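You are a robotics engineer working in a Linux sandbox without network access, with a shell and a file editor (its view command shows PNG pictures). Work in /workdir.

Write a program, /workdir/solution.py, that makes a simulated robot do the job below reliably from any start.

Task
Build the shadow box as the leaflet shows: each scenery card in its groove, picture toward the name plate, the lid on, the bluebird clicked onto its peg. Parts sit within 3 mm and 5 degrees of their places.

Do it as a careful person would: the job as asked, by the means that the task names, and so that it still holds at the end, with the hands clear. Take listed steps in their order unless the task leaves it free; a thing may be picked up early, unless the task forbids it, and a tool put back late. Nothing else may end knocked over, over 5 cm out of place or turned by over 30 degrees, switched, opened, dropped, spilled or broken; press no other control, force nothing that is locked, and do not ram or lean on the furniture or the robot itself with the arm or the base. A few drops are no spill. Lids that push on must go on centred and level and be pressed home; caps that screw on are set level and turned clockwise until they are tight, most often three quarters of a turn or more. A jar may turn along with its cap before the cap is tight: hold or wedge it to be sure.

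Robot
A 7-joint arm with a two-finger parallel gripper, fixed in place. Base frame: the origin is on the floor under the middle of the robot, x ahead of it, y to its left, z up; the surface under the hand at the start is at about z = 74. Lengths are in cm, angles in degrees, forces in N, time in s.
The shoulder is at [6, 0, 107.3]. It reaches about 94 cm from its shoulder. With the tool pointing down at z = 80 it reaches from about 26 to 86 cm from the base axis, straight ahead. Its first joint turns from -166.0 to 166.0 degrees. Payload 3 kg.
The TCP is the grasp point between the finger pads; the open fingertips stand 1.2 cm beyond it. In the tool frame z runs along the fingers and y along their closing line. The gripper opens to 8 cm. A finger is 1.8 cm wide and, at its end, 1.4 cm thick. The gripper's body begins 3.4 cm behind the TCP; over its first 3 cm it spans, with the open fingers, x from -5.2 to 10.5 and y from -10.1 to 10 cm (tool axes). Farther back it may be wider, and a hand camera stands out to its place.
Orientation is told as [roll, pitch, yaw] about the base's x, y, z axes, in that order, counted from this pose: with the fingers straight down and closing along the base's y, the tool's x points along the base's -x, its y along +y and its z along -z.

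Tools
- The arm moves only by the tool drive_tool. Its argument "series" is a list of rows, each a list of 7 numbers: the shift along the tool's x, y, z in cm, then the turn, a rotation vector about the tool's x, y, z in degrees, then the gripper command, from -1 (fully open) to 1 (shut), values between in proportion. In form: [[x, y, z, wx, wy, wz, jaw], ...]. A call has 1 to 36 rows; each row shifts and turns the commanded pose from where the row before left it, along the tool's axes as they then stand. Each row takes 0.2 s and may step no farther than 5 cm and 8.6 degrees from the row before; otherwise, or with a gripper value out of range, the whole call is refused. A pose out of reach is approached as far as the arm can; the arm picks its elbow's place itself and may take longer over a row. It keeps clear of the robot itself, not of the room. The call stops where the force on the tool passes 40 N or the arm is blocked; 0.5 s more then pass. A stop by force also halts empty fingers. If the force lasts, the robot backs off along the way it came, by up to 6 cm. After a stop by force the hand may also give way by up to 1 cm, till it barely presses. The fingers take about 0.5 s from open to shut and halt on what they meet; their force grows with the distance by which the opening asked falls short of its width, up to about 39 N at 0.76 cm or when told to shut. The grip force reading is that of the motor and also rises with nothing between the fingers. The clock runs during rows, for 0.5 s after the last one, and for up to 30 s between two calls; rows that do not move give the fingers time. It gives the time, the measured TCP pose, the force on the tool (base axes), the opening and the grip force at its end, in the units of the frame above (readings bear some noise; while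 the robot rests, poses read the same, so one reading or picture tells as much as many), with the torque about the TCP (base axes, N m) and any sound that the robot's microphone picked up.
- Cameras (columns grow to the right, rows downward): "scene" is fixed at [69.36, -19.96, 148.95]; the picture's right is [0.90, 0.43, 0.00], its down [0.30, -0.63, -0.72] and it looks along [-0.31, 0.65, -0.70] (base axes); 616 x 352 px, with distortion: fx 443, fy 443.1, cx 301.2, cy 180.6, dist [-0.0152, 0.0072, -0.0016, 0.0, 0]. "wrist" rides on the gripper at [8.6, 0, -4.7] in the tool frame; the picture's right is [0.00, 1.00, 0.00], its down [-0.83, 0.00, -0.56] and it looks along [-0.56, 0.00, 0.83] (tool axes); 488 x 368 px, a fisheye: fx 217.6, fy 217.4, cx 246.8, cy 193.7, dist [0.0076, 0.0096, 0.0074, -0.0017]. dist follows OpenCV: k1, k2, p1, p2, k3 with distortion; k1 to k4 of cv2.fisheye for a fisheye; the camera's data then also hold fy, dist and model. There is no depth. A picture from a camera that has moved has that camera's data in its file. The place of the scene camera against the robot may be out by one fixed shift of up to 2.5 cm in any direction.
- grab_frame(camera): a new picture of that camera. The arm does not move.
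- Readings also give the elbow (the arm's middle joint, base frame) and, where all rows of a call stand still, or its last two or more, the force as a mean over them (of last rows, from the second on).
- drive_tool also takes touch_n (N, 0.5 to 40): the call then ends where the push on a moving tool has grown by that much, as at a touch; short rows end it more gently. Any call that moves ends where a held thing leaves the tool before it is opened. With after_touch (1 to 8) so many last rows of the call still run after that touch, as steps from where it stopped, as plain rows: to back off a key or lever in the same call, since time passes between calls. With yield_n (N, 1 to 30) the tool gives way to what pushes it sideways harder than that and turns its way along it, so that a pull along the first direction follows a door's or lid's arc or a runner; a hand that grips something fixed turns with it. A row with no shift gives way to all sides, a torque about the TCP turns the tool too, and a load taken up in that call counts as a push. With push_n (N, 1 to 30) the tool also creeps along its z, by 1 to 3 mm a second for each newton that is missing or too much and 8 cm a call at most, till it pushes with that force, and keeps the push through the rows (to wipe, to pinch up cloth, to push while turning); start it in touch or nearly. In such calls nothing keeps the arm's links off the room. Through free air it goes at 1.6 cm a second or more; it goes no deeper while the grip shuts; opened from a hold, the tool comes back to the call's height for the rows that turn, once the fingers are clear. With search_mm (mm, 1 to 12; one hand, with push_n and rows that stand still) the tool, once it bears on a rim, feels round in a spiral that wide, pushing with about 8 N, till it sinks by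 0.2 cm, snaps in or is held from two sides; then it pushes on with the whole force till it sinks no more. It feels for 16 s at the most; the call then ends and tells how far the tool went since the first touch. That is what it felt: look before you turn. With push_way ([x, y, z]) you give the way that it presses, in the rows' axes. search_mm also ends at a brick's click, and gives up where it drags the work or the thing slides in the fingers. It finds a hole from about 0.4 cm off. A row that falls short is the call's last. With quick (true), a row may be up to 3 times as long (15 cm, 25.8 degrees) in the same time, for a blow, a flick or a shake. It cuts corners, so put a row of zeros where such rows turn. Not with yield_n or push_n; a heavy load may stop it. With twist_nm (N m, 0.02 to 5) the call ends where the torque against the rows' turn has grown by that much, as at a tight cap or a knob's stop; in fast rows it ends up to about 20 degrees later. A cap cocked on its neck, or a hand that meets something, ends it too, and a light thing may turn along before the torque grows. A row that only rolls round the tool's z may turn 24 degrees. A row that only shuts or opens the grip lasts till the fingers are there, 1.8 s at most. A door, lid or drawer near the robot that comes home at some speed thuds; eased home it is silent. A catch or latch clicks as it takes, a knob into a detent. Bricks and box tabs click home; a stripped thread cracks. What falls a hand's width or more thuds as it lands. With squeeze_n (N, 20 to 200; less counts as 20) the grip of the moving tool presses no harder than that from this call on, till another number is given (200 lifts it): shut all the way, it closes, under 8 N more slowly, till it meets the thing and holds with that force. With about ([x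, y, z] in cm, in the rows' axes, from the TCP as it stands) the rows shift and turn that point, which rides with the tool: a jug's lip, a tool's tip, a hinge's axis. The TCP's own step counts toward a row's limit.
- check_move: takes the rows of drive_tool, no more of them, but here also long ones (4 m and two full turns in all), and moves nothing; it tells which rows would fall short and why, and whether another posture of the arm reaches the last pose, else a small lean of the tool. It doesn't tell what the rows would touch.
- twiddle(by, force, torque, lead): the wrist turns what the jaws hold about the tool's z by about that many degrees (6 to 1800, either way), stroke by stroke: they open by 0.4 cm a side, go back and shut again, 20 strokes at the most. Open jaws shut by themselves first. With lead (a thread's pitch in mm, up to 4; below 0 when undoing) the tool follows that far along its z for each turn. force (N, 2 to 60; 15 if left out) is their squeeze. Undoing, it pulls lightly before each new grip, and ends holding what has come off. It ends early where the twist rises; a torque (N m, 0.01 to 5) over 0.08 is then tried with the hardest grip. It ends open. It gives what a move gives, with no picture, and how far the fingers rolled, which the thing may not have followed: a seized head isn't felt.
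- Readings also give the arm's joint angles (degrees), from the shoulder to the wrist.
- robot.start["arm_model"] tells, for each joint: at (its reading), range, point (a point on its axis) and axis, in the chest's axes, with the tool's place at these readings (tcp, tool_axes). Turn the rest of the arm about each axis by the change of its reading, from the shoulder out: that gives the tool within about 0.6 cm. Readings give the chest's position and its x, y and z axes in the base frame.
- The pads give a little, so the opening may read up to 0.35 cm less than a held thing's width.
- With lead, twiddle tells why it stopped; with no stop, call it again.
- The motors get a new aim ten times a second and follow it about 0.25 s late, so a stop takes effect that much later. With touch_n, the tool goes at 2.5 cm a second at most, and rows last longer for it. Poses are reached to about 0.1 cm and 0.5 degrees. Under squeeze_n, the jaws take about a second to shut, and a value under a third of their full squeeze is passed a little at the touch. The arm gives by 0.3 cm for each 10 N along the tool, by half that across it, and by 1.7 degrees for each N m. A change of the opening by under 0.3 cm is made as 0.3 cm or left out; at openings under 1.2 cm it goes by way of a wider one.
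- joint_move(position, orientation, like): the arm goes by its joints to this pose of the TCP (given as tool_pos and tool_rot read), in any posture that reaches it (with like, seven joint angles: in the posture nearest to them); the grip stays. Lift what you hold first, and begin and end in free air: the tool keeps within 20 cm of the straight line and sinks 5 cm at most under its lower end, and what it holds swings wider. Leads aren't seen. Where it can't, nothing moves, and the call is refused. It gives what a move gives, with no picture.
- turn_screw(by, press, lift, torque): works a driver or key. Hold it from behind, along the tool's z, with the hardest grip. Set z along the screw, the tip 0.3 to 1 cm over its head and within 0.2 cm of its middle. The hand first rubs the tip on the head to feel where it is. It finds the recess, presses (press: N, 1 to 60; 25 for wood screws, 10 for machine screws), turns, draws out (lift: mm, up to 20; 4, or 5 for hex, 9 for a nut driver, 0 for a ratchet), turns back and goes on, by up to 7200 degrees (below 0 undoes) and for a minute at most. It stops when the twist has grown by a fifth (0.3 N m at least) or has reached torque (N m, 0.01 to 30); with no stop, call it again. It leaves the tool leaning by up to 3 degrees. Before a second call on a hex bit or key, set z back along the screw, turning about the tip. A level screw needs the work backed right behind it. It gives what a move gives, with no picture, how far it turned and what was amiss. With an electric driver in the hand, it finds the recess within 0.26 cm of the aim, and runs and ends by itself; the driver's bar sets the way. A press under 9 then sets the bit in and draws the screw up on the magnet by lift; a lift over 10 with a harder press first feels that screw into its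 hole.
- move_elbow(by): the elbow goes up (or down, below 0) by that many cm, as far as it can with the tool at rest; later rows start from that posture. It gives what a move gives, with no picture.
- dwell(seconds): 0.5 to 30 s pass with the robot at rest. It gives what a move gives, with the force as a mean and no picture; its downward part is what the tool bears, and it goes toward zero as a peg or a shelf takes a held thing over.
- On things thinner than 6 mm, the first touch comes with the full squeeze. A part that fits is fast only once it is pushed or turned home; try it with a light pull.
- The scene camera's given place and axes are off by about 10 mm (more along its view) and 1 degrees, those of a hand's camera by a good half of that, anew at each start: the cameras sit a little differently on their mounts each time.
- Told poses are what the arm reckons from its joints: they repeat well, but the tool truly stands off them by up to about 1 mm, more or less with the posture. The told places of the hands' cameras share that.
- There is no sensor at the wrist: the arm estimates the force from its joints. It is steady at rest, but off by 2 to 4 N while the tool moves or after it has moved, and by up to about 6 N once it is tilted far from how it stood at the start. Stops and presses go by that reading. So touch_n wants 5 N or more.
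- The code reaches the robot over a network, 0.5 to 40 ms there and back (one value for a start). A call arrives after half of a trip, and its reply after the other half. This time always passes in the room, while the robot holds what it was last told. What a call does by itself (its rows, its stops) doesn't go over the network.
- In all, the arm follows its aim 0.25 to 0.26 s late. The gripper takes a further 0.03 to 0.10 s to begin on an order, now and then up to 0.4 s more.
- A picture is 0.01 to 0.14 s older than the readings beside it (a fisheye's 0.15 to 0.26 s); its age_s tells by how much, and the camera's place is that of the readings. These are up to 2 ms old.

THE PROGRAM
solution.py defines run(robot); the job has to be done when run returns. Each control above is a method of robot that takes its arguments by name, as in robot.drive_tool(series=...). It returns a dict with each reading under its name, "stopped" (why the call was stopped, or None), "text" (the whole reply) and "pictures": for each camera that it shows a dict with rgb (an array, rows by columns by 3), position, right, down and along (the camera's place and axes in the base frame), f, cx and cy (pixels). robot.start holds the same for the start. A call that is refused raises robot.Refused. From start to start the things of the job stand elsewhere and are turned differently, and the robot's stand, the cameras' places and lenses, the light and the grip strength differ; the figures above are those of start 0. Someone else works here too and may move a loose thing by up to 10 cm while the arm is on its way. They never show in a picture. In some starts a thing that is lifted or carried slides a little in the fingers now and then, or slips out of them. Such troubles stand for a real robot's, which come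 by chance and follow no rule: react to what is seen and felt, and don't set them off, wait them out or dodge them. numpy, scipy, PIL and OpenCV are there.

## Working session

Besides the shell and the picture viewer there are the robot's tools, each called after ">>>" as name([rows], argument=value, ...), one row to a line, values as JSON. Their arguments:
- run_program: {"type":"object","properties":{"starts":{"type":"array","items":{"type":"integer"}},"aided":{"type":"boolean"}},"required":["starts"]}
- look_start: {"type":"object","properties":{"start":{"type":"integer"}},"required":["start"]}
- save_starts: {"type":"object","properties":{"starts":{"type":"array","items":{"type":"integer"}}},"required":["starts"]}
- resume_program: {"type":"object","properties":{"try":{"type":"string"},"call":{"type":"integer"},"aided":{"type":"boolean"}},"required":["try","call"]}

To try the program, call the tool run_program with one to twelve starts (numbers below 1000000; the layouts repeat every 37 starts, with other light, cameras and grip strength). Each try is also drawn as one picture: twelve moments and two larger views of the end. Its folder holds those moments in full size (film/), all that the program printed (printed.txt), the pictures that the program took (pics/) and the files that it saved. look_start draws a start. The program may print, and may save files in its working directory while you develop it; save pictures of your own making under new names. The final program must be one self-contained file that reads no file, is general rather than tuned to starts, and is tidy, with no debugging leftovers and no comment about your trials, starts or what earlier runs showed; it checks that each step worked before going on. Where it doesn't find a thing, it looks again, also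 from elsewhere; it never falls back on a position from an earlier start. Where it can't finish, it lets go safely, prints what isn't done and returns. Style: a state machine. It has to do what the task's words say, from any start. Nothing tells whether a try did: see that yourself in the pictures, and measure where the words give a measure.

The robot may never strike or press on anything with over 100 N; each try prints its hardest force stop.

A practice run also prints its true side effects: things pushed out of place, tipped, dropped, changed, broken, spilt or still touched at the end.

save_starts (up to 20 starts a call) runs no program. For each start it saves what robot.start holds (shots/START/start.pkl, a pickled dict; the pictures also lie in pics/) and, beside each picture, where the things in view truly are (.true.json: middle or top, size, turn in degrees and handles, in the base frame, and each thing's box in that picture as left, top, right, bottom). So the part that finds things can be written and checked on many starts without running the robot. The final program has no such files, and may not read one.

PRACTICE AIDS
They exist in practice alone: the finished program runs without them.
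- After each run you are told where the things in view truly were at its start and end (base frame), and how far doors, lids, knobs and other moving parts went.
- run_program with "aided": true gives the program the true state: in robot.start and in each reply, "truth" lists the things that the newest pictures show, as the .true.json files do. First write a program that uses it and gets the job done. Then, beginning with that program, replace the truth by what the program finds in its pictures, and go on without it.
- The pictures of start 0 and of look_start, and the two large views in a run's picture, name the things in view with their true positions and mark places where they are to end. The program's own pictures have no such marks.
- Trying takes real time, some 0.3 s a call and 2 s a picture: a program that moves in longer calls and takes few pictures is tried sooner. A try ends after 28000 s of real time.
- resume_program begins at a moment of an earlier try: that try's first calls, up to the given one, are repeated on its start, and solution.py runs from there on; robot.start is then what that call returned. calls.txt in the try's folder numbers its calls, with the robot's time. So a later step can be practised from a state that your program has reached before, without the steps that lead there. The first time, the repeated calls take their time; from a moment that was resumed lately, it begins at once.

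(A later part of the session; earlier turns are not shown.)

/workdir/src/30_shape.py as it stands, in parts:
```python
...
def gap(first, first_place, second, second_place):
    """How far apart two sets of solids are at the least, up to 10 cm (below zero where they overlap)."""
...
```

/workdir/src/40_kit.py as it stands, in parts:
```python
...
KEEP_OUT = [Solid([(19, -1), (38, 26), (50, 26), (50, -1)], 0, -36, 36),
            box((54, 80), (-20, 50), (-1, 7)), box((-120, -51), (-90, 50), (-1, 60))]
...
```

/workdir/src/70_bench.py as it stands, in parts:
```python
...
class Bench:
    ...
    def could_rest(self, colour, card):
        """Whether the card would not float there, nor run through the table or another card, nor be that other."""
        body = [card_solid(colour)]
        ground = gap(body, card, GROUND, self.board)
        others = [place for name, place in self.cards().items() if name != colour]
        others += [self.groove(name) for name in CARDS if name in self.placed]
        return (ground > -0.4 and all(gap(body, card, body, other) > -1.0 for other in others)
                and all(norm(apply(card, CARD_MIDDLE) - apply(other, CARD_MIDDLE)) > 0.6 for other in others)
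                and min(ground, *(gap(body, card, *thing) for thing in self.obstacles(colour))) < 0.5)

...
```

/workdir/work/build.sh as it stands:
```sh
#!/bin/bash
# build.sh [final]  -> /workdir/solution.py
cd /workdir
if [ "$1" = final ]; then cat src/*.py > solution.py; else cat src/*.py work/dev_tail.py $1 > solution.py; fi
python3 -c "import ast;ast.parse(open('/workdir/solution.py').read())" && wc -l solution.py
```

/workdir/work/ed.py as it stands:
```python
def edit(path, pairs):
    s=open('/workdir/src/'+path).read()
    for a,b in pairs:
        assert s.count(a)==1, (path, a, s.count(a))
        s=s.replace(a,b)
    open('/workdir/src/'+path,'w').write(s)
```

```bash
cd /workdir; tail -n +201 src/70_bench.py; cat src/75_grips.py; cat work/t32.py
```

```text
    def sight_card(self, colour, views, spots):
        """The best fit of the loose card near these spots, be it in a stand, in a groove or anyhow."""
        before, screens = self.fallen[colour], self.obstacles(*self.fallen, "stands", "lid", "bird")
        slots = [self.board @ shift(x + along, y) for x, y in STANDS for along in (0, -1.5, 1.5, -3, 3)]
        slots += [self.groove(name) for name in CARDS]
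        starts = [before, *(slot for slot in slots if norm((slot[:3, 3] - spots[0])[:2]) < 8 and self.could_rest(colour, slot))]
        starts += [start for spot in spots for start in search_card(colour, views, self.board, spot, screens)]
        seen = [fit_loose_card(colour, start, before, views, screens) for start in starts]
        return max([Sighting(before, 0.0, 0), *(s for s in seen if self.could_rest(colour, s.pose))], key=lambda s: s.score)

    def search_card(self, colour, spin):
        """Looks for a loose card round where it was last, and then all over the board."""
        def close_sighting(card):
            middle = apply(card, CARD_MIDDLE)
            views = self.views_of(middle, 27, spin)
            return self.sight_card(colour, views, [middle]) if len(views) > 1 else Sighting(card, 0.0, 0)

        before = self.fallen[colour]
        seen = close_sighting(before)
        if seen.score < 0.5:
            seen = close_sighting(self.sight_card(colour, self.overview(spin), apply(self.board, BOARD_THIRDS)).pose)
        elif norm(apply(before, CARD_MIDDLE) - apply(seen.pose, CARD_MIDDLE)) > 8:
            seen = close_sighting(seen.pose)
        if seen.score < 0.5:
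            raise Setback("the card is not in sight")
        above = gap([card_solid(colour)], seen.pose, GROUND, self.board)
        self.fallen[colour] = shift(z=-above * (abs(above) < 0.25)) @ seen.pose

    # ---- the frame

    def groove(self, colour):
        return self.frame @ shift(0, GROOVES[CARDS.index(colour)], FRAME_FLOOR)

    def fit_frame(self, start, views, leeway=(1, 1, 0.5, 0.5, 0.5, 4)):
        """The grooves repeat, so fits that start a groove further on compete with the plain one."""
        FRAME.cover = ROUGH_FRAME.cover = self.slotted()
        screens = self.obstacles("frame", "stands", "lid", "bird")
        plain, *others = (fit(ROUGH_FRAME, start @ shift(y=y), views, leeway, (6, 4, 2), screens) for y in (0, -2.4, 2.4))
        best = best_of([plain._replace(score=plain.score + 0.04), *others])
        return fit(FRAME, best.pose, views, leeway, (3, 2, 2), screens)

    def search_frame(self, views):
        starts = search_outline(FRAME, FRAME_HEIGHT, views, self.board @ shift(x=18), 26, 20, 6)
        best = best_of(self.fit_frame(start, views) for start in starts)
        if best.score < 0.35:
            raise Setback("the frame is not in sight")
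        self.frame = upright(best.pose if self.frame is None else turned_like(best.pose, self.frame))

    def calibrate(self, overview):
        """Looks at the frame from several more sides to learn how the camera sits on the hand."""
        views = list(overview)
        for angles in ((0, 0, 0), (45, 20, 0), (45, -20, 0), (-45, 0, 20), (-135, -20, 0), (-135, 20, 0)):
            views.append(self.look_from(self.arm.gaze(apply(self.frame, (0, 0, 7)), 24, *angles)))
            single = self.fit_frame(self.frame, views[-1:])
            if single.score < 0.5 or norm(difference(self.frame, single.pose)[:3]) > 2.5:
                raise Setback("the frame is not where it was")
            joint = fit(FRAME, self.frame, views, (1, 1, 0.5, 0.3, 0.3, 3), (10, 6, 4, 2, 2), (), MOUNT_LEEWAY)
            self.frame, self.mount = joint.pose, views[0].mount
        if joint.score < 0.65:
            raise Setback("the views of the frame do not agree")
        self.frame = upright(plate_forward(self.frame, views))

    def track_frame(self, view):
        """Brings the frame's pose up to date from a close view."""
        seen = self.fit_frame(self.frame, [view], (1, 1, 0.1, 0.03, 0.03, 4))
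        if seen.score < 0.55 or norm(difference(self.frame, seen.pose)[:3]) > 1.0:
            raise Setback("the frame is not where it was")
        self.frame = upright(seen.pose)

    # ---- the lid

    def search_lid(self, views, heights):
        """Looks for the lid at these heights above the board."""
        screens = self.obstacles("lid", "bird", "stands", "frame")
        best = best_of(fit(LID, start, views, (1, 1, 0.5, 3, 3, 4), (6, 4, 3, 2), screens + self.screens_at(height))
                       for height in heights
                       for start in search_outline(LID, LID_TOP, views, self.board @ shift(z=height), 55, 22, 4,
                                                   screens + self.screens_at(height)))
        if best.score < 0.45:
            raise Setback("the lid is not in sight")
        self.lid = best.pose

    def screens_at(self, height):
        return [(FRAME_BULK, self.frame)] if height < FRAME_HEIGHT / 2 else []

    def track_lid(self, view):
        screens = self.screens_at(self.lid[2, 3] - self.board[2, 3])
        if "bird" in self.placed:
            screens = [(BIRD_BULK, self.bird)]
        seen = fit(LID, self.lid, [view], (1, 1, 0.5, 3, 3, 4), (8, 5, 3, 2, 2), screens)
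        if seen.score < 0.55:
            raise Setback("the lid is not where it was")
        self.lid = seen.pose

    def frame_under_lid(self):
        return turned_like(upright(self.lid) @ shift(z=-LID_SEAT), self.frame)

    # ---- the bird

    def bird_spots(self, views, plan, count):
        """Places on the plan where blue and orange paint lie side by side, the likeliest first."""
        total, weight = 0, 1e-6
        for view in views:
            rgb, seen = plan.picture(view, self.obstacles("bird", "stands", "lid"))
            seen = cv2.erode(np.uint8(seen), np.ones((7, 7))).astype(bool)
            blue, orange = (cv2.GaussianBlur(np.float32(seen & mask), None, 5) for mask in bird_paint(rgb))
            trust = seen / np.sum((plan.points - view.eye) ** 2, -1)
            total, weight = total + trust * blue * np.sqrt(orange + 0.002), weight + trust
        return [spot[:3, 3] for spot in peaks((total / weight)[None], plan, np.zeros(1), count, 6.0)]

    def spot_bird(self, views):
        self.leads = self.bird_spots(views, Plan(self.board @ shift(x=20, z=1), 34, 22, 0.25), 3)
        self.bird = pose(self.leads[0] - UP)
        if "lid" in self.placed:
            self.leads.insert(1, apply(self.lid, (0, 0, LID_BLOCK + 2)))
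            self.leads += self.bird_spots(views, Plan(self.lid @ shift(z=LID_TOP + 0.5), 10, 11, 0.25), 1)

    def expect_bird(self, place):
        self.bird, self.leads = place, [apply(place, (0, 0, 2))]

    def fit_bird(self, spot, views):
        """The pose of the bird near this spot, lying on either side or standing."""
        screens = self.obstacles("bird", "stands")
        normal, moment = np.zeros((3, 3)), np.zeros(3)
        for view in views:
            pixels = grid(np.arange(view.rgb.shape[1]), np.arange(view.rgb.shape[0]), 0)[:, :2]
            points = view.on_level(pixels[np.logical_or(*bird_paint(view.rgb)).ravel()], spot[2] + 0.7)
            points = points[np.linalg.norm(points - spot, axis=1) < 5]
            points = points[view.shows(points, screens)]
            if len(points) < 100:
                return Sighting(pose(spot), 0.0, 0)
            ray = unit(points.mean(0) - view.eye)
            across = np.eye(3) - np.outer(ray, ray)
            normal, moment = normal + across, moment + across @ view.eye
        middle = np.linalg.solve(normal + 0.01 * np.eye(3), moment + 0.01 * spot)
        starts = [flat(*middle, yaw) @ turn(x=tilt) @ shift(z=-2.4)
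                  for yaw in range(0, 360, 20) for tilt in (BIRD_LYING, -BIRD_LYING, 0)]
        leeway = (0.5, 0.5, 0.5, 12, 12, 12)
        rough = sorted((fit(ROUGH_BIRD, start, views, leeway, (8, 5, 3), screens) for start in starts),
                       key=lambda s: -s.score)
        return best_of(fit(BIRD, s.pose, views, leeway, (5, 3, 2, 2), screens) for s in rough[:4])

    def look_at_bird(self, spot):
        """Two close views from as far apart as the things round it allow."""
        tools = [self.arm.gaze(spot, 22, spin, sideways, outward)
                 for spin in (0, -45, -90, 45, -135) for sideways in (-15, 0, 15) for outward in (0, 15)]
        ring, back = spot + grid((-2.5, 2.5), (-2.5, 2.5), 0), inverse(self.frame)
        tools = [T for T in tools if self.arm.reaches(T) and self.hand_room(8, T, "bird") > 2
                 and not hidden(FRAME_BULK[:1], apply(back @ T, CAMERA_PLACE), apply(back, ring)).any()]
        if not tools:
            return Sighting(pose(spot), 0.0, 0)
        pair = max(((a, b) for a in tools for b in tools), key=lambda pair: (
            min(norm(apply(pair[0], CAMERA_PLACE) - apply(pair[1], CAMERA_PLACE)), 14)
            - abs(self.arm.roll(pair[0]) - self.arm.roll(pair[1])) / 45
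            - abs(self.arm.roll(pair[0]) - self.arm.roll(self.arm.tool)) / 90))
        return self.fit_bird(spot, [self.look_from(T) for T in pair])

    def search_bird(self):
        for spot in self.leads:
            seen = self.look_at_bird(spot)
            if seen.score > 0.55:
                self.bird = seen.pose
                return
        raise Setback("the bird is not in sight")


# ---------------------------------------------------------------- grips

LID_GRIP = shift(z=2.65)
BIRD_GRIP = shift(z=2.5)
CARD_TOP = shift(z=CARD_HEIGHT)
CARD_FACES = (0.06, 0.4)  # the widths that the fingers may read on a card
SHUT = 0.03  # under this width the fingers hold nothing
NARROW = 1.25  # an opening at which the fingers fit between two other cards

# On a card in its stand, ever further from the plain grip: tip in the stand, way off centre, lean of the hand.
STAND_GRIPS = ((0, 0, 0), (0, 4, 12), (0, 4.5, 20), (0, 5.2, 32), (1.2, 5.4, 33), (2.2, 5.6, 34))

Grip = namedtuple("Grip", "cost tool held opening width")


def plain_grip(spin):
    """Straight down on the middle of a card's upper edge."""
    return CARD_TOP @ shift(z=-0.7) @ turn(z=spin) @ FLIP


def spin_of(held):
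    return 180 * (held[0, 0] > 0)


def centred(held):
    """A flat thing's pose in the tool's axes once the pads have centred it and turned it parallel to themselves."""
    x, z = (held[:3, k] * (1, 0, 1) for k in (0, 2))
    return pose(held[:3, 3] * (1, 0, 1), Rotation.from_matrix(np.c_[x, np.cross(z, x), z]).as_matrix())


def is_plain(held):
    """Whether a card hangs straight from the middle of its upper edge."""
    return lean_of(held @ FLIP) < 3 and abs(inverse(held)[0, 3]) < 1.0


def by_faces(held):
    return abs(held[1, 1]) > 0.7


def lowest(solids, place):
    return apply(place, corners_of(solids))[:, 2].min()


def ground_under(points, board):
    """The level of the mat if any of the points is over it or nearly so, and else that of the table."""
    over = np.all(np.abs(apply(inverse(board), points)[:, :2]) < (BOARD_LENGTH / 2 + 0.4, BOARD_WIDTH / 2 + 0.4), axis=1)
    return board[2, 3] - BOARD_THICKNESS * (not over.any())


def face_grips(colour, card):
    """Ways to take a loose card by its faces at the upper edge, the best first.

    The fingers may come at a skew from the side that looks up; the card then swings in between them.
    """
    side, grips = 1 if card[2, 1] > 0 else -1, []
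    for skew, lean, offset, spin in product((0, 15, 25, 35, 45), (0, 15, -15, 30, -30, 45, -45), (0, 3, -3, 5.4, -5.4),
                                            (0, 180)):
        cover = 1.8 if skew == 0 or colour == "blue" else 1.1
        swing = turn(x=-side * skew)
        tool = (card @ CARD_TOP @ shift(x=offset, z=-cover / 2) @ swing @ turn(y=lean)
                @ shift(z=1.2 - cover / 2 * np.cos(np.radians(skew))) @ turn(z=spin) @ FLIP)
        held = centred(inverse(tool) @ card @ CARD_TOP @ swing @ inverse(CARD_TOP))
        tilt = lean_of(tool @ FLIP)
        if tilt < 76 and lean * offset >= 0:
            cost = skew / 15 + abs(lean) / 15 + abs(offset) / 3 + max(tilt - 45, 0) / 20
            width = cover * np.sin(np.radians(skew)) + CARD_THICKNESS / np.cos(np.radians(skew))
            grips += [Grip(cost + (opening == NARROW) / 2, tool, held, opening, width)
                      for opening in ((2.4,) if skew else (2.4, NARROW))]
    return sorted(grips, key=lambda grip: grip.cost)


def swung(card, grip):
    """The tool's pose once the card has swung in between the fingers, about its lower edge."""
    return shift(z=0.5) @ pose(card[:3, 3], (grip.tool @ grip.held)[:3, :3]) @ inverse(grip.held)


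def border_pinches(colour, card, board):
    """Ways to pinch a border of a lying card, one finger outside it and one in the window; the best first."""
    sites = [((x, 0, z), 0, CARD_STILE) for x in (-6, 6) for z in (2.6, 3.8, 5, 6.2, 7.4)]
    sites += [((x, 0, z), 2, CARD_RAIL) for x in (-4, -2, 0, 1.2, 4) for z in (0.65, 9.35)]
    normal, solids, grips = card[:3, 1] * np.sign(card[2, 1]), pierced_card(colour), []
    for (site, axis, width), lean, level in product(sites, (0, 20, -20, 35, -35, 45, -45), (True, False)):
        slope = np.degrees(np.arcsin(min(abs(card[2, axis]), 1)))
        if slope > 22 if level else not 12 < slope < 60:
            continue
        closing = unit(card[:3, axis] * (1, 1, not level))
        down = rotation(lean * closing) @ unit(closing * closing[2] - UP)
        along = np.cross(closing, down)
        slant = np.degrees(np.arcsin(along @ normal))
        tip = 1.2 * down - 0.9 * along * np.clip(slant / 10, -1, 1)
        tool = pose(apply(card, site) - tip - 0.7 * normal, np.c_[along, closing, down])
        opening = width + 0.7
        tips = apply(tool, grid((-0.9, 0.9), (-opening / 2 - 1.4, opening / 2 + 1.4), 1.2))
        raised = max(ground_under(tips, board) - tips[:, 2].min(), 0)
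        tool = shift(z=raised) @ tool
        if abs(slant) < 50 and raised < 0.75 and gap(finger_solids(opening), tool, solids, card) > 0.15:
            cost = abs(slant) / 15 + abs(lean) / 40 + norm(site - CARD_MIDDLE) / 3 + 2 * raised
            grips += [Grip(cost, T, inverse(T) @ card, opening, width) for T in (tool, tool @ turn(z=180))]
    return sorted(grips, key=lambda grip: grip.cost)


def perches(frame, card):
    """Where a card could lie across the frame's walls, with the same face up as now."""
    face = turn(z=180 * (card[2, 1] < 0))
    return [frame @ turn(z=end) @ shift(y=y, z=FRAME_HEIGHT + CARD_THICKNESS / 2) @ turn(x=90) @ face @ pose(-CARD_MIDDLE)
            for y in (-5.1, -2.5, 0, 2.5) for end in (0, 180)]


def resting(bird, held):
    """The held bird's pose, raised or lowered until it or a finger is just over level zero."""
    fingers = lowest(finger_solids(7.5), bird @ inverse(held))
    return shift(z=-min(lowest(BIRD.solids, bird) - 0.1, fingers - 0.2)) @ bird


def standing(held, most):
    """The most upright rest that the hand can give the bird, from which it rocks onto its base; or None."""
    for tilt in sorted(range(-most, most + 1, 2), key=abs):
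        bird = resting(turn(x=tilt), held)
        tool = bird @ inverse(held)
        if lowest(PALM + WRIST, tool) > 0.6 and lean_of(tool @ FLIP) < 60:
            return bird
    return None


def bird_pinches(bird, board):
    """Ways to take the lying bird.

    A hand that leans toward the head and pinches beak and tail can stand it up; any other can only move it.
    """
    along = unit(bird[:3, 0] * (1, 1, 0))
    head = np.cross(along, UP) * np.sign(np.cross(along, UP) @ bird[:3, 2])
    for middle, closing, toward, opening, widths in (((0, 0, BIRD_TIPS), along, head, 7.5, (4.0, 5.2)),
                                                     ((-0.3, 0, 1.5), head, along, 6.6, (2.4, 4.1))):
        middle = apply(bird, middle)
        for lean, side in product((-30, -15, 0, 15, 22, 28, 36, 44), (1, -1)):
            down = -np.cos(np.radians(lean)) * UP - np.sin(np.radians(lean)) * toward
            axes = np.c_[np.cross(side * closing, down), side * closing, down]
            for height in np.arange(0.5, 1.6, 0.1):
                tool = pose(middle + height * UP, axes)
                if gap(finger_solids(opening) + finger_solids(widths[0]), tool, GROUND, board) > 0.17:
                    break
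            overlap = BIRD_THICKNESS / 2 - height + np.abs(axes[2, ::2]) @ (0.9, 1.2)
            if overlap > 0.5 and lowest(PALM + WRIST, tool) > board[2, 3] + 0.6:
                held = inverse(tool) @ bird
                rest = standing(held, 18)
                cost = (abs(lean) / 30 if rest is None else lean_of(rest) / 20 - 6) - 2 * min(overlap, 1.1)
                yield Grip(cost, tool, held, opening, widths)
from lib import *
ims=[];labs=[]
cases=[]
for name in sys.argv[1:]:
    r=Run(name); seen=set()
    groups=[]
    for f in r.F:
        if f['name'].startswith('whole') and len(f['views'])>1 and 'views_of' in r.V[f['views'][0]]['where'] and (not groups or groups[-1][1]!=f['views']): groups.append((f['name'][6:],f['views'],f['start']))
    for c,idx,before in groups:
        t=r.truth(idx[-1]).get(c+' scenery card'); key=(c,tuple(np.round(t['centre'])),idx[0]//60)
        if key in seen: continue
        seen.add(key); V=[r.view(i) for i in idx]; m=r.V[idx[0]]; board=m['board']
        screens=[(FRAME_SHELL+[card_solid(k,y,FRAME_FLOOR) for k,y in zip(CARDS,GROOVES) if k in m['placed']],m['frame'])]+[([card_solid(k)],board@p) for k,p in m['waiting'].items() if k!=c]
        spot=apply(before,CARD_MIDDLE); t0=time.time()
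        b=Bench(None,None); vars(b).update({k:m[k] for k in ('board','frame','lid','bird','waiting','placed')}); b.fallen={c:flat(*spot,t['yaw']+60)@turn(x=90)@pose(-CARD_MIDDLE)}
        s=b.sight_card(c,V,[spot])
        print(name,c,idx,'truth',t['centre'],t['yaw'],t.get('tilt'),'got',apply(s.pose,CARD_MIDDLE),round(yaw_of(s.pose)),round(lean_of(s.pose)),'back up' if s.pose[2,1]>0 else 'front up',round(s.score,2),s.count,'%.1fs'%(time.time()-t0),flush=True)
        sh=Shape(pierced_card(c),0.3); u=V[0].pixels(apply(s.pose,CARD_MIDDLE)).astype(int); x0=int(np.clip(u[0]-90,0,308)); y0=int(np.clip(u[1]-80,0,208))
        ims.append(draw(V[0],[(sh,s.pose)],2,(x0,y0,x0+180,y0+160))); labs.append(f'{c} {idx[0]}')
mont(ims,5,0.75,'a.png',labs)
```

```bash
cd /workdir; cat src/40_kit.py | sed -n 1,186p
```

```text
# ---------------------------------------------------------------- the kit and the hand

# The leaflet's order, from the back groove to the one at the name plate.
CARDS = ("blue", "purple", "teal", "green", "brown", "yellow", "red")
CARD_COLOURS = {
    "blue": (70, 125, 175), "purple": (105, 60, 145), "teal": (30, 100, 98), "green": (70, 130, 35),
    "brown": (110, 60, 35), "yellow": (200, 165, 35), "red": (160, 35, 35),
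}
CARD_BACK, CARD_BACK_LIT = (150, 138, 122), (195, 190, 178)
MAT, TABLE, WOOD, WALNUT = (100, 112, 120), (220, 192, 135), (195, 160, 105), (115, 78, 58)
CREAM, BRASS, SHADOW = (205, 200, 180), (205, 185, 100), (48, 38, 24)
BIRD_BLUE, BIRD_WING, BIRD_BREAST = (70, 120, 185), (50, 78, 145), (215, 115, 50)

BOARD_LENGTH, BOARD_WIDTH, BOARD_THICKNESS = 84.0, 31.0, 0.9
BOARD_THIRDS = [(x, 0, 0) for x in (-26, 0, 26)]
TABLE_LEVEL = 74.0
STANDS = [(-34.5, y) for y in (10.5, 3.5, -3.5)] + [(-18.5, y) for y in (10.5, 3.5, -3.5, -10.5)]
STAND_LEANS = (-4, -2, 0, 2, 4)  # a card has this much play in its stand
CARD_WIDTH, CARD_HEIGHT, CARD_THICKNESS = 13.0, 10.0, 0.2
CARD_STILE, CARD_RAIL = 1.0, 1.3  # the widths of a card's borders: beside its window, and over and under it
CARD_MIDDLE = np.array([0, 0, CARD_HEIGHT / 2])
FRAME_HEIGHT, FRAME_FLOOR = 11.7, 1.55
GROOVES = 2.4 * (3 - np.arange(7))
LID_SKIRT, LID_TOP, LID_BLOCK, LID_PEG = 0.8, 1.2, 3.4, 4.4
LID_SEAT = FRAME_HEIGHT - LID_SKIRT
BIRD_HEIGHT, BIRD_THICKNESS, BIRD_TIPS = 3.65, 1.4, 3.0
BIRD_LYING = 99.0  # how far the bird is tipped over when it lies on its side


def board_solids():
    """Origin in the middle of the top; the card stands are at the -x end."""
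    x, y = BOARD_LENGTH / 2, BOARD_WIDTH / 2
    solids = [box((-x, x), (-y, y), (-BOARD_THICKNESS, 0), MAT)]
    for x, y in STANDS:
        solids += [box((x - 4.55, x + 4.55), (y + s * 0.15, y + s * 1.22), (0, 1.6), WOOD) for s in (-1, 1)]
    return solids


@lru_cache(maxsize=None)
def card_solid(colour, y=0.0, z=0.0):
    """Origin in the middle of the lower edge; the picture faces -y."""
    x, half = CARD_WIDTH / 2, CARD_THICKNESS / 2
    return box((-x, x), (y - half, y + half), (z, z + CARD_HEIGHT), CARD_COLOURS[colour]).coat((0, 1, 0), CARD_BACK)


# What stands in each card's window, roughly, as convex outlines in x and z.
SCENERY = {
    "blue": [[(-5.5, 1.3), (-5.5, 8.7), (5.5, 8.7), (5.5, 1.3)]],
    "purple": [[(-5.5, 1.3), (-5.5, 5.6), (-3.6, 6.5), (-0.8, 4.6), (-0.8, 1.3)],
               [(-0.8, 1.3), (-0.8, 4.6), (2.2, 5.8), (5.5, 4.6), (5.5, 1.3)]],
    "teal": [[(-5.5, 1.3), (-5.5, 3.2), (5.5, 3.2), (5.5, 1.3)], [(-5.1, 3.2), (-4.3, 6.0), (-3.5, 3.2)],
             [(1.8, 3.2), (2.6, 6.4), (3.3, 3.2)], [(3.3, 3.2), (4.5, 7.9), (5.5, 3.2)]],
    "green": [[(-5.5, 1.3), (-5.5, 3.1), (-2.0, 2.8), (1.0, 1.9), (1.0, 1.3)], [(1.0, 1.3), (1.0, 1.9), (5.5, 2.5), (5.5, 1.3)]],
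    "brown": [[(-5.5, 4.8), (-5.5, 6.2), (-3.5, 7.3), (-0.8, 7.4), (0.5, 6.2), (0.3, 4.6)]],
    "yellow": [[(-4.4, 1.3), (-4.4, 3.8), (-3.0, 3.8), (-3.0, 1.3)], [(1.9, 1.3), (1.9, 3.6), (4.8, 4.4), (4.8, 1.3)]],
    "red": [[(-5.5, 8.1), (-5.5, 8.7), (5.5, 8.7), (5.5, 8.1)],
            [(-5.5, 6.8), (-5.5, 8.1), (-4.0, 8.1)], [(5.5, 6.8), (5.5, 8.1), (4.0, 8.1)]],
}


def pierced_card(colour):
    """The card as its four borders and its scenery."""
    half, x = CARD_THICKNESS / 2, CARD_WIDTH / 2
    spans = [((-x, x), (0, CARD_RAIL)), ((-x, x), (CARD_HEIGHT - CARD_RAIL, CARD_HEIGHT))]
    spans += [((s * (x - CARD_STILE), s * x), (CARD_RAIL, CARD_HEIGHT - CARD_RAIL)) for s in (-1, 1)]
    solids = [box(across, (-half, half), up, CARD_COLOURS[colour]) for across, up in spans]
    solids += [Solid(outline, 1, -half, half, CARD_COLOURS[colour]) for outline in SCENERY[colour]]
    return [solid.coat((0, 1, 0), CARD_BACK_LIT) for solid in solids]


def on_card_border(spots):
    return (np.abs(spots[:, 0]) > CARD_WIDTH / 2 - CARD_STILE - 0.01) | (np.abs(spots[:, 2] - 5) > 5 - CARD_RAIL - 0.01)


def frame_solids():
    """Origin in the middle of the foot; the name plate is at -y."""
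    top, floor, end = FRAME_HEIGHT, FRAME_FLOOR, 8.6
    solids = [
        box((-6.65, 6.65), (-end, end), (0, floor), (150, 145, 130)),
        box((-6.0, 6.0), (-10.4, -end), (0, 1.2), WALNUT),
        box((-3.8, 3.8), (-10.15, -8.9), (0.1, 1.22), BRASS),
    ]

    def flank(groove, side):
        return [(groove + side * 0.44, top), (groove + side * 0.15, top - 0.44), (groove + side * 0.15, floor)]

    fronts = [flank(g, 1) for g in GROOVES] + [[(-end, top), (-end, floor)]]
    backs = [[(end, top), (end, floor)]] + [flank(g, -1) for g in GROOVES]
    for s in (-1, 1):
        solids.append(box((s * 6.65, s * 7.6), (-end, end), (0, top), CREAM).coat((-s, 0, 0), SHADOW))
        for front, back in zip(fronts, backs):
            rib = Solid(front + back[::-1], 0, *sorted((s * 5.96, s * 6.65)), WOOD)
            rib.colours[(np.abs(rib.normals[:, 1]) > 0.99) & (rib.offsets < end - 0.1)] = SHADOW
            solids.append(rib)
    return solids


def lid_solids():
    """Origin in the middle of the skirt's lower rim; the middle bar runs along y."""
    z = (LID_SKIRT, LID_TOP)
    solids = [
        box((-0.9, 0.9), (-7.82, 7.82), z, WALNUT),
        box((-1.1, 1.1), (-2.4, 2.4), (LID_TOP, LID_BLOCK), WOOD),
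        cylinder(0.27, LID_BLOCK, LID_PEG - 0.05, WOOD, 12),
    ]
    for s in (-1, 1):
        solids += [
            box((s * 6.22, s * 8.2), (-9.2, 9.2), z, WALNUT),
            box((-6.22, 6.22), (s * 7.82, s * 9.2), z, WALNUT),
            box((s * 7.8, s * 8.2), (-9.2, 9.2), (0, LID_SKIRT), WALNUT),
            box((-7.8, 7.8), (s * 8.8, s * 9.2), (0, LID_SKIRT), WALNUT),
        ]
    return solids


BIRD_OUTLINE = [
    [(-2.48, 2.93), (-2.42, 3.22), (-2.25, 3.33), (-2.02, 3.25), (-1.15, 2.74), (-1.45, 2.33), (-2.3, 2.73)],
    [(-1.45, 2.33), (-1.15, 2.74), (0.2, 2.76), (1.7, 2.58), (1.58, 2.24), (1.4, 1.83), (1.15, 1.48),
     (0.8, 1.22), (-0.4, 1.2), (-0.8, 1.4), (-1.1, 1.68)],
    [(0.2, 2.76), (0.65, 3.43), (0.95, 3.65), (1.3, 3.69), (1.55, 3.58), (1.85, 3.25), (1.85, 2.8), (1.7, 2.58)],
    [(1.85, 3.25), (2.4, 3.0), (1.85, 2.8)],
]
BIRD_PATCHES = [
    (BIRD_WING, [(-1.38, 2.38), (-1.08, 2.7), (0.2, 2.74), (0.55, 2.55), (-0.55, 2.04), (-1.05, 2.08)]),
    (BIRD_BREAST, [(0.2, 1.85), (0.38, 2.3), (0.75, 2.55), (1.2, 2.57), (1.58, 2.32), (1.39, 1.84),
                   (1.14, 1.49), (0.79, 1.23), (0.45, 1.22), (0.26, 1.5)]),
]


def bird_solids():
    """Origin at the mouth of the socket; the beak points along x."""
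    half = BIRD_THICKNESS / 2
    solids = [cylinder(1.1, 0, 1.2, WOOD, 24)]
    solids += [Solid(outline, 1, -half, half, BIRD_BLUE) for outline in BIRD_OUTLINE]
    for colour, outline in BIRD_PATCHES:
        solids += [Solid(outline, 1, *sorted((s * (half - 0.002), s * (half + 0.002))), colour) for s in (-1, 1)]
    return solids


@lru_cache(maxsize=64)
def finger_solids(width, margin=0.0):
    """The fingers at this opening, in the tool's axes."""
    m, half = margin, width / 2
    return [solid for s in (-1, 1) for solid in (
        box((-0.9 - m, 0.9 + m), (s * (half - m / 2), s * (half + 1.4 + m)), (-1.1 - m, 1.2 + m)),
        box((-1.1 - m, 1.1 + m), (s * (half + 0.6), s * (half + 2.7 + m)), (-3.4, -0.9 + m)))]


def palm_solids(m=0.0):
    return [box((-2.4 - m, 2.4 + m), (-10.2 - m, 10.2 + m), (-12, -3.4 + m)),
            box((-5.2 - m, -2.4), (-2.6 - m, 2.6 + m), (-12, -4.45 + m))]


def whole_hand(width):
    return finger_solids(width) + PALM + WRIST


PALM = palm_solids()
WRIST = [box((2.4, 10.5), (-2.8, 2.8), (-12, -5.8)), box((2.4, 12.2), (-2.8, 2.8), (-12, -7.5)),
         box((-5.5, 5.5), (-5.5, 5.5), (-28, -10.5))]
CAMERA_PLACE = np.array([8.56, 0.0, -4.77])
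MOUNT_LEEWAY = (0.7,) * 6  # how far the camera may sit off its told place, in cm and degrees
SIGHT_LINE = rotation((0, -20, 0))[:, 2]  # a direction well inside the wrist picture

# Coarse stand-ins, for keeping clear of things.
FRAME_BULK = [box((-7.6, 7.6), (-8.6, 8.6), (0, FRAME_HEIGHT)), box((-6, 6), (-10.4, -8.6), (0, 1.3))]
FRAME_WALLS = [box((s * 5.96, s * 7.6), (-8.6, 8.6), (0, FRAME_HEIGHT)) for s in (-1, 1)]
FRAME_SHELL = [*FRAME_WALLS, box((-6, 6), (-10.4, 8.6), (0, FRAME_FLOOR))]
LID_BULK = [box((-8.2, 8.2), (-9.2, 9.2), (0, LID_TOP)), box((-1.1, 1.1), (-2.4, 2.4), (0, LID_PEG))]
BIRD_BULK = [box((-2.5, 2.4), (-1.1, 1.1), (0, BIRD_HEIGHT))]
STAND_BULK = [box((x - 4.55, x + 4.55), (y - 1.22, y + 1.22), (0, 1.6)) for x, y in STANDS]
GROUND = [board_solids()[0], box((-80, 80), (-50, 50), (-5, -BOARD_THICKNESS))]
# Round the board: where the leaflet leans back behind it, and whatever may be beyond its ends.
KEEP_OUT = [Solid([(19, -1), (38, 26), (50, 26), (50, -1)], 0, -36, 36),
            box((54, 80), (-20, 50), (-1, 7)), box((-120, -51), (-90, 50), (-1, 60))]

BOARD = Shape(board_solids(), 0.8, lambda p: (np.abs(p[:, 2]) < 0.01) | (p[:, 2] > 1.5))
FRAME = Shape(frame_solids(), 0.35, lambda p: p[:, 2] > 0.05)
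ROUGH_FRAME = Shape(FRAME.solids, 1.0, lambda p: p[:, 2] > 0.05)
LID = Shape(lid_solids(), 0.3, lambda p: p[:, 2] > LID_TOP - 0.2)
BIRD = Shape(bird_solids(), 0.15)
ROUGH_BIRD = Shape(BIRD.solids, 0.4)
CARD_SHAPES = {c: Shape([card_solid(c)], 0.2, lambda p: p[:, 2] > 2.0) for c in CARDS}
WHOLE_CARD_SHAPES = {c: Shape(pierced_card(c), 0.3, on_card_border) for c in CARDS}
HELD_CARD_SHAPES = {c: Shape([card_solid(c)], 0.2, lambda p: np.abs(p[:, 0]) > 2) for c in CARDS}
```

```bash
cd /workdir; cat src/60_arm.py; cat work/dev_tail.py; cat work/x_drop.py
```

```text
# ---------------------------------------------------------------- the arm


class Setback(Exception):
    """A step did not work as it should."""


class Arm:
    """Moves of the tool. Each is planned from the measured pose, which takes out steady errors."""

    WRIST_BACK, WRIST_ASIDE, STRETCH = 20.7, 8.8, 71.2
    ROLL_MIDDLE, ROLL_PLAY = -45.0, 168.0
    KNUCKLE_ASIDE, KNUCKLE_RADIUS = 9.7, 8.5  # the ball in which the forearm ends

    def __init__(self, robot):
        self.robot = robot
        self.sounds, self.from_camera = [], []
        self.note(robot.start)
        self.jaw = float(np.clip(1 - self.width / 4, -1, 1))
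        self.shoulder = np.add(robot.start["chest position"], robot.start["arm_model"]["point"][0])

    def note(self, reading):
        turned = Rotation.from_euler("xyz", reading["tool_rot"], degrees=True).as_matrix()
        self.reading, self.tool, self.width = reading, pose(reading["tool_pos"], turned @ DOWN), reading["width"]
        self.sounds.append(str(reading.get("heard", "")))

    def heard(self, *words):
        return any(word in sound for word in words for sound in self.sounds)

    def steady(self, camera):
        """The told pose of the wrist camera bears less noise than the tool's own reading."""
        self.from_camera.append(difference(camera, self.tool))
        self.tool = camera @ nudge(np.mean(self.from_camera, axis=0))

    # ---- reach

    def azimuth(self, point):
        return np.degrees(np.arctan2(point[1] - self.shoulder[1], point[0] - self.shoulder[0]))

    def stretch(self, T):
        """How far the wrist is from the shoulder at this pose of the tool."""
        x, y, z = apply(inverse(T), self.shoulder) + (0, 0, self.WRIST_BACK)
        return np.hypot(np.hypot(x, y) - self.WRIST_ASIDE, z)

    def roll(self, T):
        """About how far the last joint is from the middle of its range at this pose."""
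        x, y, _ = apply(inverse(T), self.shoulder + 20 * UP)
        return wrap(np.degrees(np.arctan2(-y, x)) - self.ROLL_MIDDLE)

    def knuckles(self, T):
        """Where the forearm may end at this pose of the tool, as the elbow swings."""
        x, y, _ = apply(inverse(T), self.shoulder + 20 * UP)
        middle = (*self.KNUCKLE_ASIDE * unit((x, y)), -self.WRIST_BACK)
        return np.array([apply(T @ turn(z=angle), middle) for angle in (0, 25, 50)])

    def reaches(self, *poses):
        return all(self.stretch(T) < self.STRETCH and abs(self.roll(T)) < self.ROLL_PLAY for T in poses)

    def manages(self, poses):
        """Asks the robot whether it can follow these poses from where it is."""
        rows = self.rows_through(poses[::-(len(poses) // 36 + 1)][::-1])
        return "every row is in reach" in self.robot.check_move(series=rows)["text"]

    # ---- paths

    def axes_at(self, point, spin, tilt):
        """Tool axes by their spin and their tilt from straight down, as the shoulder faces the point."""
        return rotation((0, 0, self.azimuth(point))) @ rotation(tilt) @ rotation((0, 0, -spin)) @ DOWN

    def spin_and_tilt(self, T):
        """The reverse of axes_at; of the spins a full turn apart, the one that the last joint allows."""
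        local = rotation((0, 0, -self.azimuth(T[:3, 3]))) @ T[:3, :3] @ DOWN
        _, _, z, w = Rotation.from_matrix(local).as_quat()
        joint = self.reading["joint angles"][6] if T is self.tool else self.ROLL_MIDDLE + self.roll(T)
        spin = joint + wrap(-2 * np.degrees(np.arctan2(z, w)) - joint)
        return np.r_[spin, rotation_vector(local @ rotation((0, 0, spin)))]

    def route(self, start, target, clearance, hull):
        """Up until the hull's points (in tool axes) are over the clearance, across, and down to the target."""
        first, last = (np.r_[T[:3, 3], self.spin_and_tilt(T)] for T in (start, target))
        count = int(max(norm((last - first)[:3]) / 3.5, norm((last - first)[3:]) / 7)) + 2
        across = [pose(s[:3], self.axes_at(s[:3], s[3], s[4:])) for s in np.linspace(first, last, count)]
        level = clearance - min((hull @ T[2, :3]).min() for T in across)
        for T, height in zip(across, np.linspace(max(first[2], level), max(last[2], level), count)):
            T[2, 3] = height
        return self.lines(start, [*across, target])

    @staticmethod
    def lines(start, targets, step=3.8, swing=8.2):
        """Poses a row apart on the straight lines from the start through the targets."""
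        poses = [start]
        for target in targets:
            begin = poses[-1]
            way, spin = target[:3, 3] - begin[:3, 3], difference(begin, target)[3:]
            count = int(np.ceil(max(norm(way) / step, norm(spin) / swing) - 1e-6))
            poses += [pose(begin[:3, 3] + way * t / count, begin[:3, :3] @ rotation(spin * t / count))
                      for t in range(1, count + 1)]
        return poses[1:] or [start]

    def slid(self, target, point=(0, 0, 0)):
        """The present orientation, placed so that a point (in tool axes) is where the target would put it."""
        return pose(apply(target, point) - apply(self.tool, point)) @ self.tool

    def gaze(self, point, distance, spin=0.0, sideways=0.0, outward=0.0):
        """A tool pose in reach from which the wrist camera sees the point."""
        for more in range(0, 45, 5):
            axes = self.axes_at(point, spin, (sideways, -outward - more, 0))
            T = pose(point - axes @ (CAMERA_PLACE + distance * SIGHT_LINE), axes)
            if self.stretch(T) < self.STRETCH - 2.5:
                break
        return T

    # ---- moves

    def still(self, count):
        return [[0.0] * 6 + [self.jaw]] * count

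    def rows_through(self, poses):
        return [[*map(float, difference(a, b)), self.jaw] for a, b in zip([self.tool, *poses], poses)]

    def drive(self, rows, **options):
        """Sends the rows; tells whether a touch that was asked for ended them."""
        for first in range(0, len(rows), 36):
            self.note(self.robot.drive_tool(series=rows[first:first + 36], **options))
            stopped = self.reading["stopped"]
            if stopped and "as much as was asked" in stopped:
                return True
            if stopped or "out of reach" in self.reading["text"]:
                raise Setback(stopped or "a pose is out of reach")
        return False

    def follow(self, poses):
        self.drive(self.rows_through(poses) + self.still(2))
        miss = difference(poses[-1], self.tool)
        if norm(miss[:3]) > 1.5 or norm(miss[3:]) > 4:
            raise Setback("the arm fell short of its aim")

    def move(self, *targets, step=3.8):
        self.follow(self.lines(self.tool, targets, step))

    def rise(self, height):
        """Gently for the first stretch, where the fingers or their load are still among things."""
        gentle = self.lines(self.tool, [shift(z=min(height, 2)) @ self.tool], 0.7)
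        self.follow(gentle + self.lines(gentle[-1], [shift(z=height) @ self.tool], 2.5))

    def feel(self, *targets, force=8.0, step=0.5):
        """Goes straight to the targets unless something is in the way; tells whether something is.

        The force is only an estimate, so a touch counts when it comes twice at one place.
        """
        before = None
        for _ in range(4):
            if not self.drive(self.rows_through(self.lines(self.tool, targets, step)), touch_n=force):
                return False
            if before is not None and norm(difference(before, self.tool)[:3]) < 0.25:
                break
            before, targets = self.tool, targets[-1:]
        return True

    def press(self, force):
        """Presses straight down with about this force."""
        below = shift(z=-0.8 - 0.04 * force) @ self.tool
        self.drive(self.rows_through(self.lines(self.tool, [below], 0.12)), touch_n=force)

    def seek(self, millimetres):
        """Feels round for the opening under the load, and eases off again."""
        down = [float(v) for v in -self.tool[2, :3]]
        self.note(self.robot.drive_tool(series=self.still(10), push_n=9, search_mm=millimetres, push_way=down))
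        self.drive(self.rows_through([shift(z=0.25) @ self.tool]) + self.still(2))

    def grip(self, opening, gently=False):
        self.jaw = float(1 - opening / 4)
        self.drive(self.still(7 if gently else 5), squeeze_n=20 if gently else 200)


# ======================= development only
import pickle, sys, time, traceback, base64
np.set_printoptions(suppress=True, linewidth=200, precision=2)
LOG = dict(calls=[], views=[], fits=[], states=[])
VERBOSE = 2
RESUME = None
def _where(depth=2):
    f = sys._getframe(depth); out = []
    while f and len(out) < 3:
        n = f.f_code.co_name
        if n not in ('drive', 'follow', '<genexpr>', '<listcomp>', 'call', 'best_of', 'look', 'look_from', 'run', 'go', 'move') and not n.startswith('_'): out.append(n)
        if n == 'run': break
        f = f.f_back
    return '<'.join(out)
class Rec:
    def __init__(s, r):
        s._r = r; s.start = r.start; s.Refused = r.Refused; s.n = 0
    def __getattr__(s, name):
        fn = getattr(s._r, name)
        def call(**k):
            out = fn(**k); s.n += 1
            LOG['calls'].append((name, k, dict(out), _where()))
            if name == 'grab_frame': pass
            elif name == 'check_move':
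                print(f'#{s.n} check_move', _where(), out['text'][:200])
            else:
                o = {a: b for a, b in k.items() if a != 'series'}
                print(f"#{s.n} {out['time_s']:.0f}s {_where()} {len(k.get('series', []))}r {o or ''} p{out['tool_pos']} r{out['tool_rot']} F{out['contact_force']} w{out['width']} q7 {out['joint angles'][6]}", (out['stopped'] or '')[:90], 'HEARD ' + str(out['heard']) if 'heard' in out else '')
            return out
        return call
_look0 = Bench.look
def _look(self, *a, **k):
    v = _look0(self, *a, **k); v.index = len(LOG['views'])
    LOG['views'].append(dict(call=len(LOG['calls']) - 1, where=_where(), mount=v.mount, gains=self.gains, tool=self.arm.tool, width=self.arm.width, board=self.board, frame=self.frame, lid=self.lid, bird=self.bird, waiting=dict(self.waiting), placed=list(self.placed), held=self.held if self.load else None))
    return v
Bench.look = _look
_fit0 = fit
def fit(shape, start, views, *a, **k):
    s = _fit0(shape, start, views, *a, **k)
    name = next((n for n, v in globals().items() if v is shape), None) or next((c for c, v in CARD_SHAPES.items() if v is shape), None) or next(('whole ' + c for c, v in WHOLE_CARD_SHAPES.items() if v is shape), None) or 'held'
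    idx = [getattr(v, 'index', -1) for v in views]
    if not name.startswith('ROUGH'):
        LOG['fits'].append(dict(name=name, start=start, pose=s.pose, score=s.score, count=s.count, views=idx, mount=views[0].mount, where=_where()))
        print(f'  fit {name} v{idx} {_where()} at {s.pose[:3, 3]} yaw {yaw_of(s.pose):.2f} lean {lean_of(s.pose):.2f} moved {difference(start, s.pose)} score {s.score:.2f} n {s.count}')
    return s
_fhc0 = fit_held_card
def fit_held_card(view, card, colour, k):
    s = _fhc0(view, card, colour, k); print('   HELD', difference(card, s.pose), round(s.score, 2)); return s
def _wrap(name):
    f = getattr(Job, name)
    def _state(self):
        b = self.bench
        snap = dict(job={k: v for k, v in vars(self).items() if k not in ('robot', 'arm', 'bench', 'survey')}, arm={k: v for k, v in vars(self.arm).items() if k not in ('robot', 'reading')},
                    bench={k: v for k, v in vars(b).items() if k not in ('robot', 'arm', 'load')}, load=None if not b.load else self.part)
        LOG['states'].append((name, self.robot.n, pickle.dumps(snap)))
        print(f"== [{len(LOG['states']) - 1}] {name} {self.part} @{self.robot.n}")
        try: return f(self)
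        except (Setback, ValueError, self.robot.Refused) as e:
            if not isinstance(e, Setback): traceback.print_exc(file=sys.stdout); e = 'EXC ' + repr(e)
            print('!! SETBACK', name, self.part, e); LOG.setdefault('setbacks', []).append((name, self.part, str(e)[:70])); raise
    setattr(Job, name, _state)
for _n in [n for n in vars(Job) if n.split('_')[-1] in ('card', 'lid', 'bird') and not n.startswith('choose') or n in ('survey', 'recover', 'give_up', 'put_down')]: _wrap(_n)
DROPS = {}
_follow0 = Arm.follow
def _follow(self, poses):
    job = LOG.get('job'); f = sys._getframe(1); names = []
    while f: names.append(f.f_code.co_name); f = f.f_back
    if job and job.bench.load and 'go' in names and len(poses) > 4 and DROPS.get(job.part) and names[names.index('go') + 1:][:2] != ['give_up']:
        share = DROPS[job.part].pop(0); k = max(1, int(len(poses) * share))
        print('DROP', job.part, share); self.drive(self.rows_through(poses[:k]) + [[0.] * 6 + [0.2 if job.part in CARDS else -1.]] * 4 + self.still(6)); raise Setback('dropped on purpose')
    return _follow0(self, poses)
Arm.follow = _follow
def run(robot):
    import io
    rec = Rec(robot); t0 = time.process_time(); real = sys.stdout; sys.stdout = buf = io.StringIO()
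    try:
        if RESUME:
            name, n, blob = RESUME; snap = pickle.loads(base64.b64decode(blob)); rec.n = n
            job = Job.__new__(Job); arm = Arm.__new__(Arm); bench = Bench.__new__(Bench)
            vars(job).update(snap['job'], robot=rec, arm=arm, bench=bench); vars(arm).update(snap['arm'], robot=rec, reading=robot.start); vars(bench).update(snap['bench'], robot=rec, arm=arm)
            L = snap['load']; bench.load = [] if not L else [card_solid(L)] if L in CARDS else LID.solids if L == 'lid' else BIRD.solids
            first = [getattr(job, name)]; survey = job.survey
            job.survey = lambda: first.pop()() if first else survey()
        else:
            job = Job(rec)
        LOG['job'] = job; job.run()
    except Exception:
        traceback.print_exc(file=sys.stdout)
    LOG.pop('job', None); sys.stdout = real; open('trace.txt', 'w').write(buf.getvalue()); print(buf.getvalue().strip().split('\n')[-1][:300])
    print('SETBACKS', LOG.get('setbacks', []), 'heard', [(c[3], c[2]['heard']) for c in LOG['calls'] if 'heard' in c[2]])
    print('cpu %.0f s, calls %d, views %d' % (time.process_time() - t0, rec.n, len(LOG['views'])))
    LOG['start'] = {k: v for k, v in robot.start.items()}
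    for c in LOG['calls']:
        for p in (c[2].get('pictures') or {}).values(): p['rgb'] = cv2.imencode('.png', np.asarray(p['rgb']))[1]
    pickle.dump(LOG, open('log.pkl', 'wb'))
_run1 = run
def run(robot):
    rng = np.random.default_rng(int(abs(sum(robot.start['tool_pos']) * 1000)))
    for c in rng.choice(CARDS[1:], 3, replace=False): DROPS[str(c)] = [float(rng.uniform(0.25, 0.9))]
    print(DROPS); _run1(robot)
```

```bash
cd /workdir; python3 - <<'E'
import sys; sys.path.insert(0,'work')
from ed import edit
edit('70_bench.py',[("""        return (ground > -0.4 and all(gap(body, card, body, other) > -1.0 for other in others)
""","""        return (ground > -0.4 and gap(body, card, KEEP_OUT, self.board) > -1.0
                and all(gap(body, card, body, other) > -1.0 for other in others)
""")])
E
work/build.sh; cd work; python3 t32.py 031_start5 2>&1 | tail -8
```

```text
2224 solution.py
031_start5 blue [15, 16, 17] truth [37.1, 61.8, 79.8] -46.0 12 got [53.68 62.89 83.09] 155 62 back up 0.42 576 6.1s
031_start5 red [70, 71, 72] truth [36.9, 60.5, 79.9] -47.0 3 got [35.89 61.92 80.17] -48 8 front up 0.36 988 8.6s
031_start5 red [122, 123, 124] truth [36.9, 60.5, 79.9] -47.0 3 got [35.94 61.82 79.91] -48 2 front up 0.35 974 8.5s
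```

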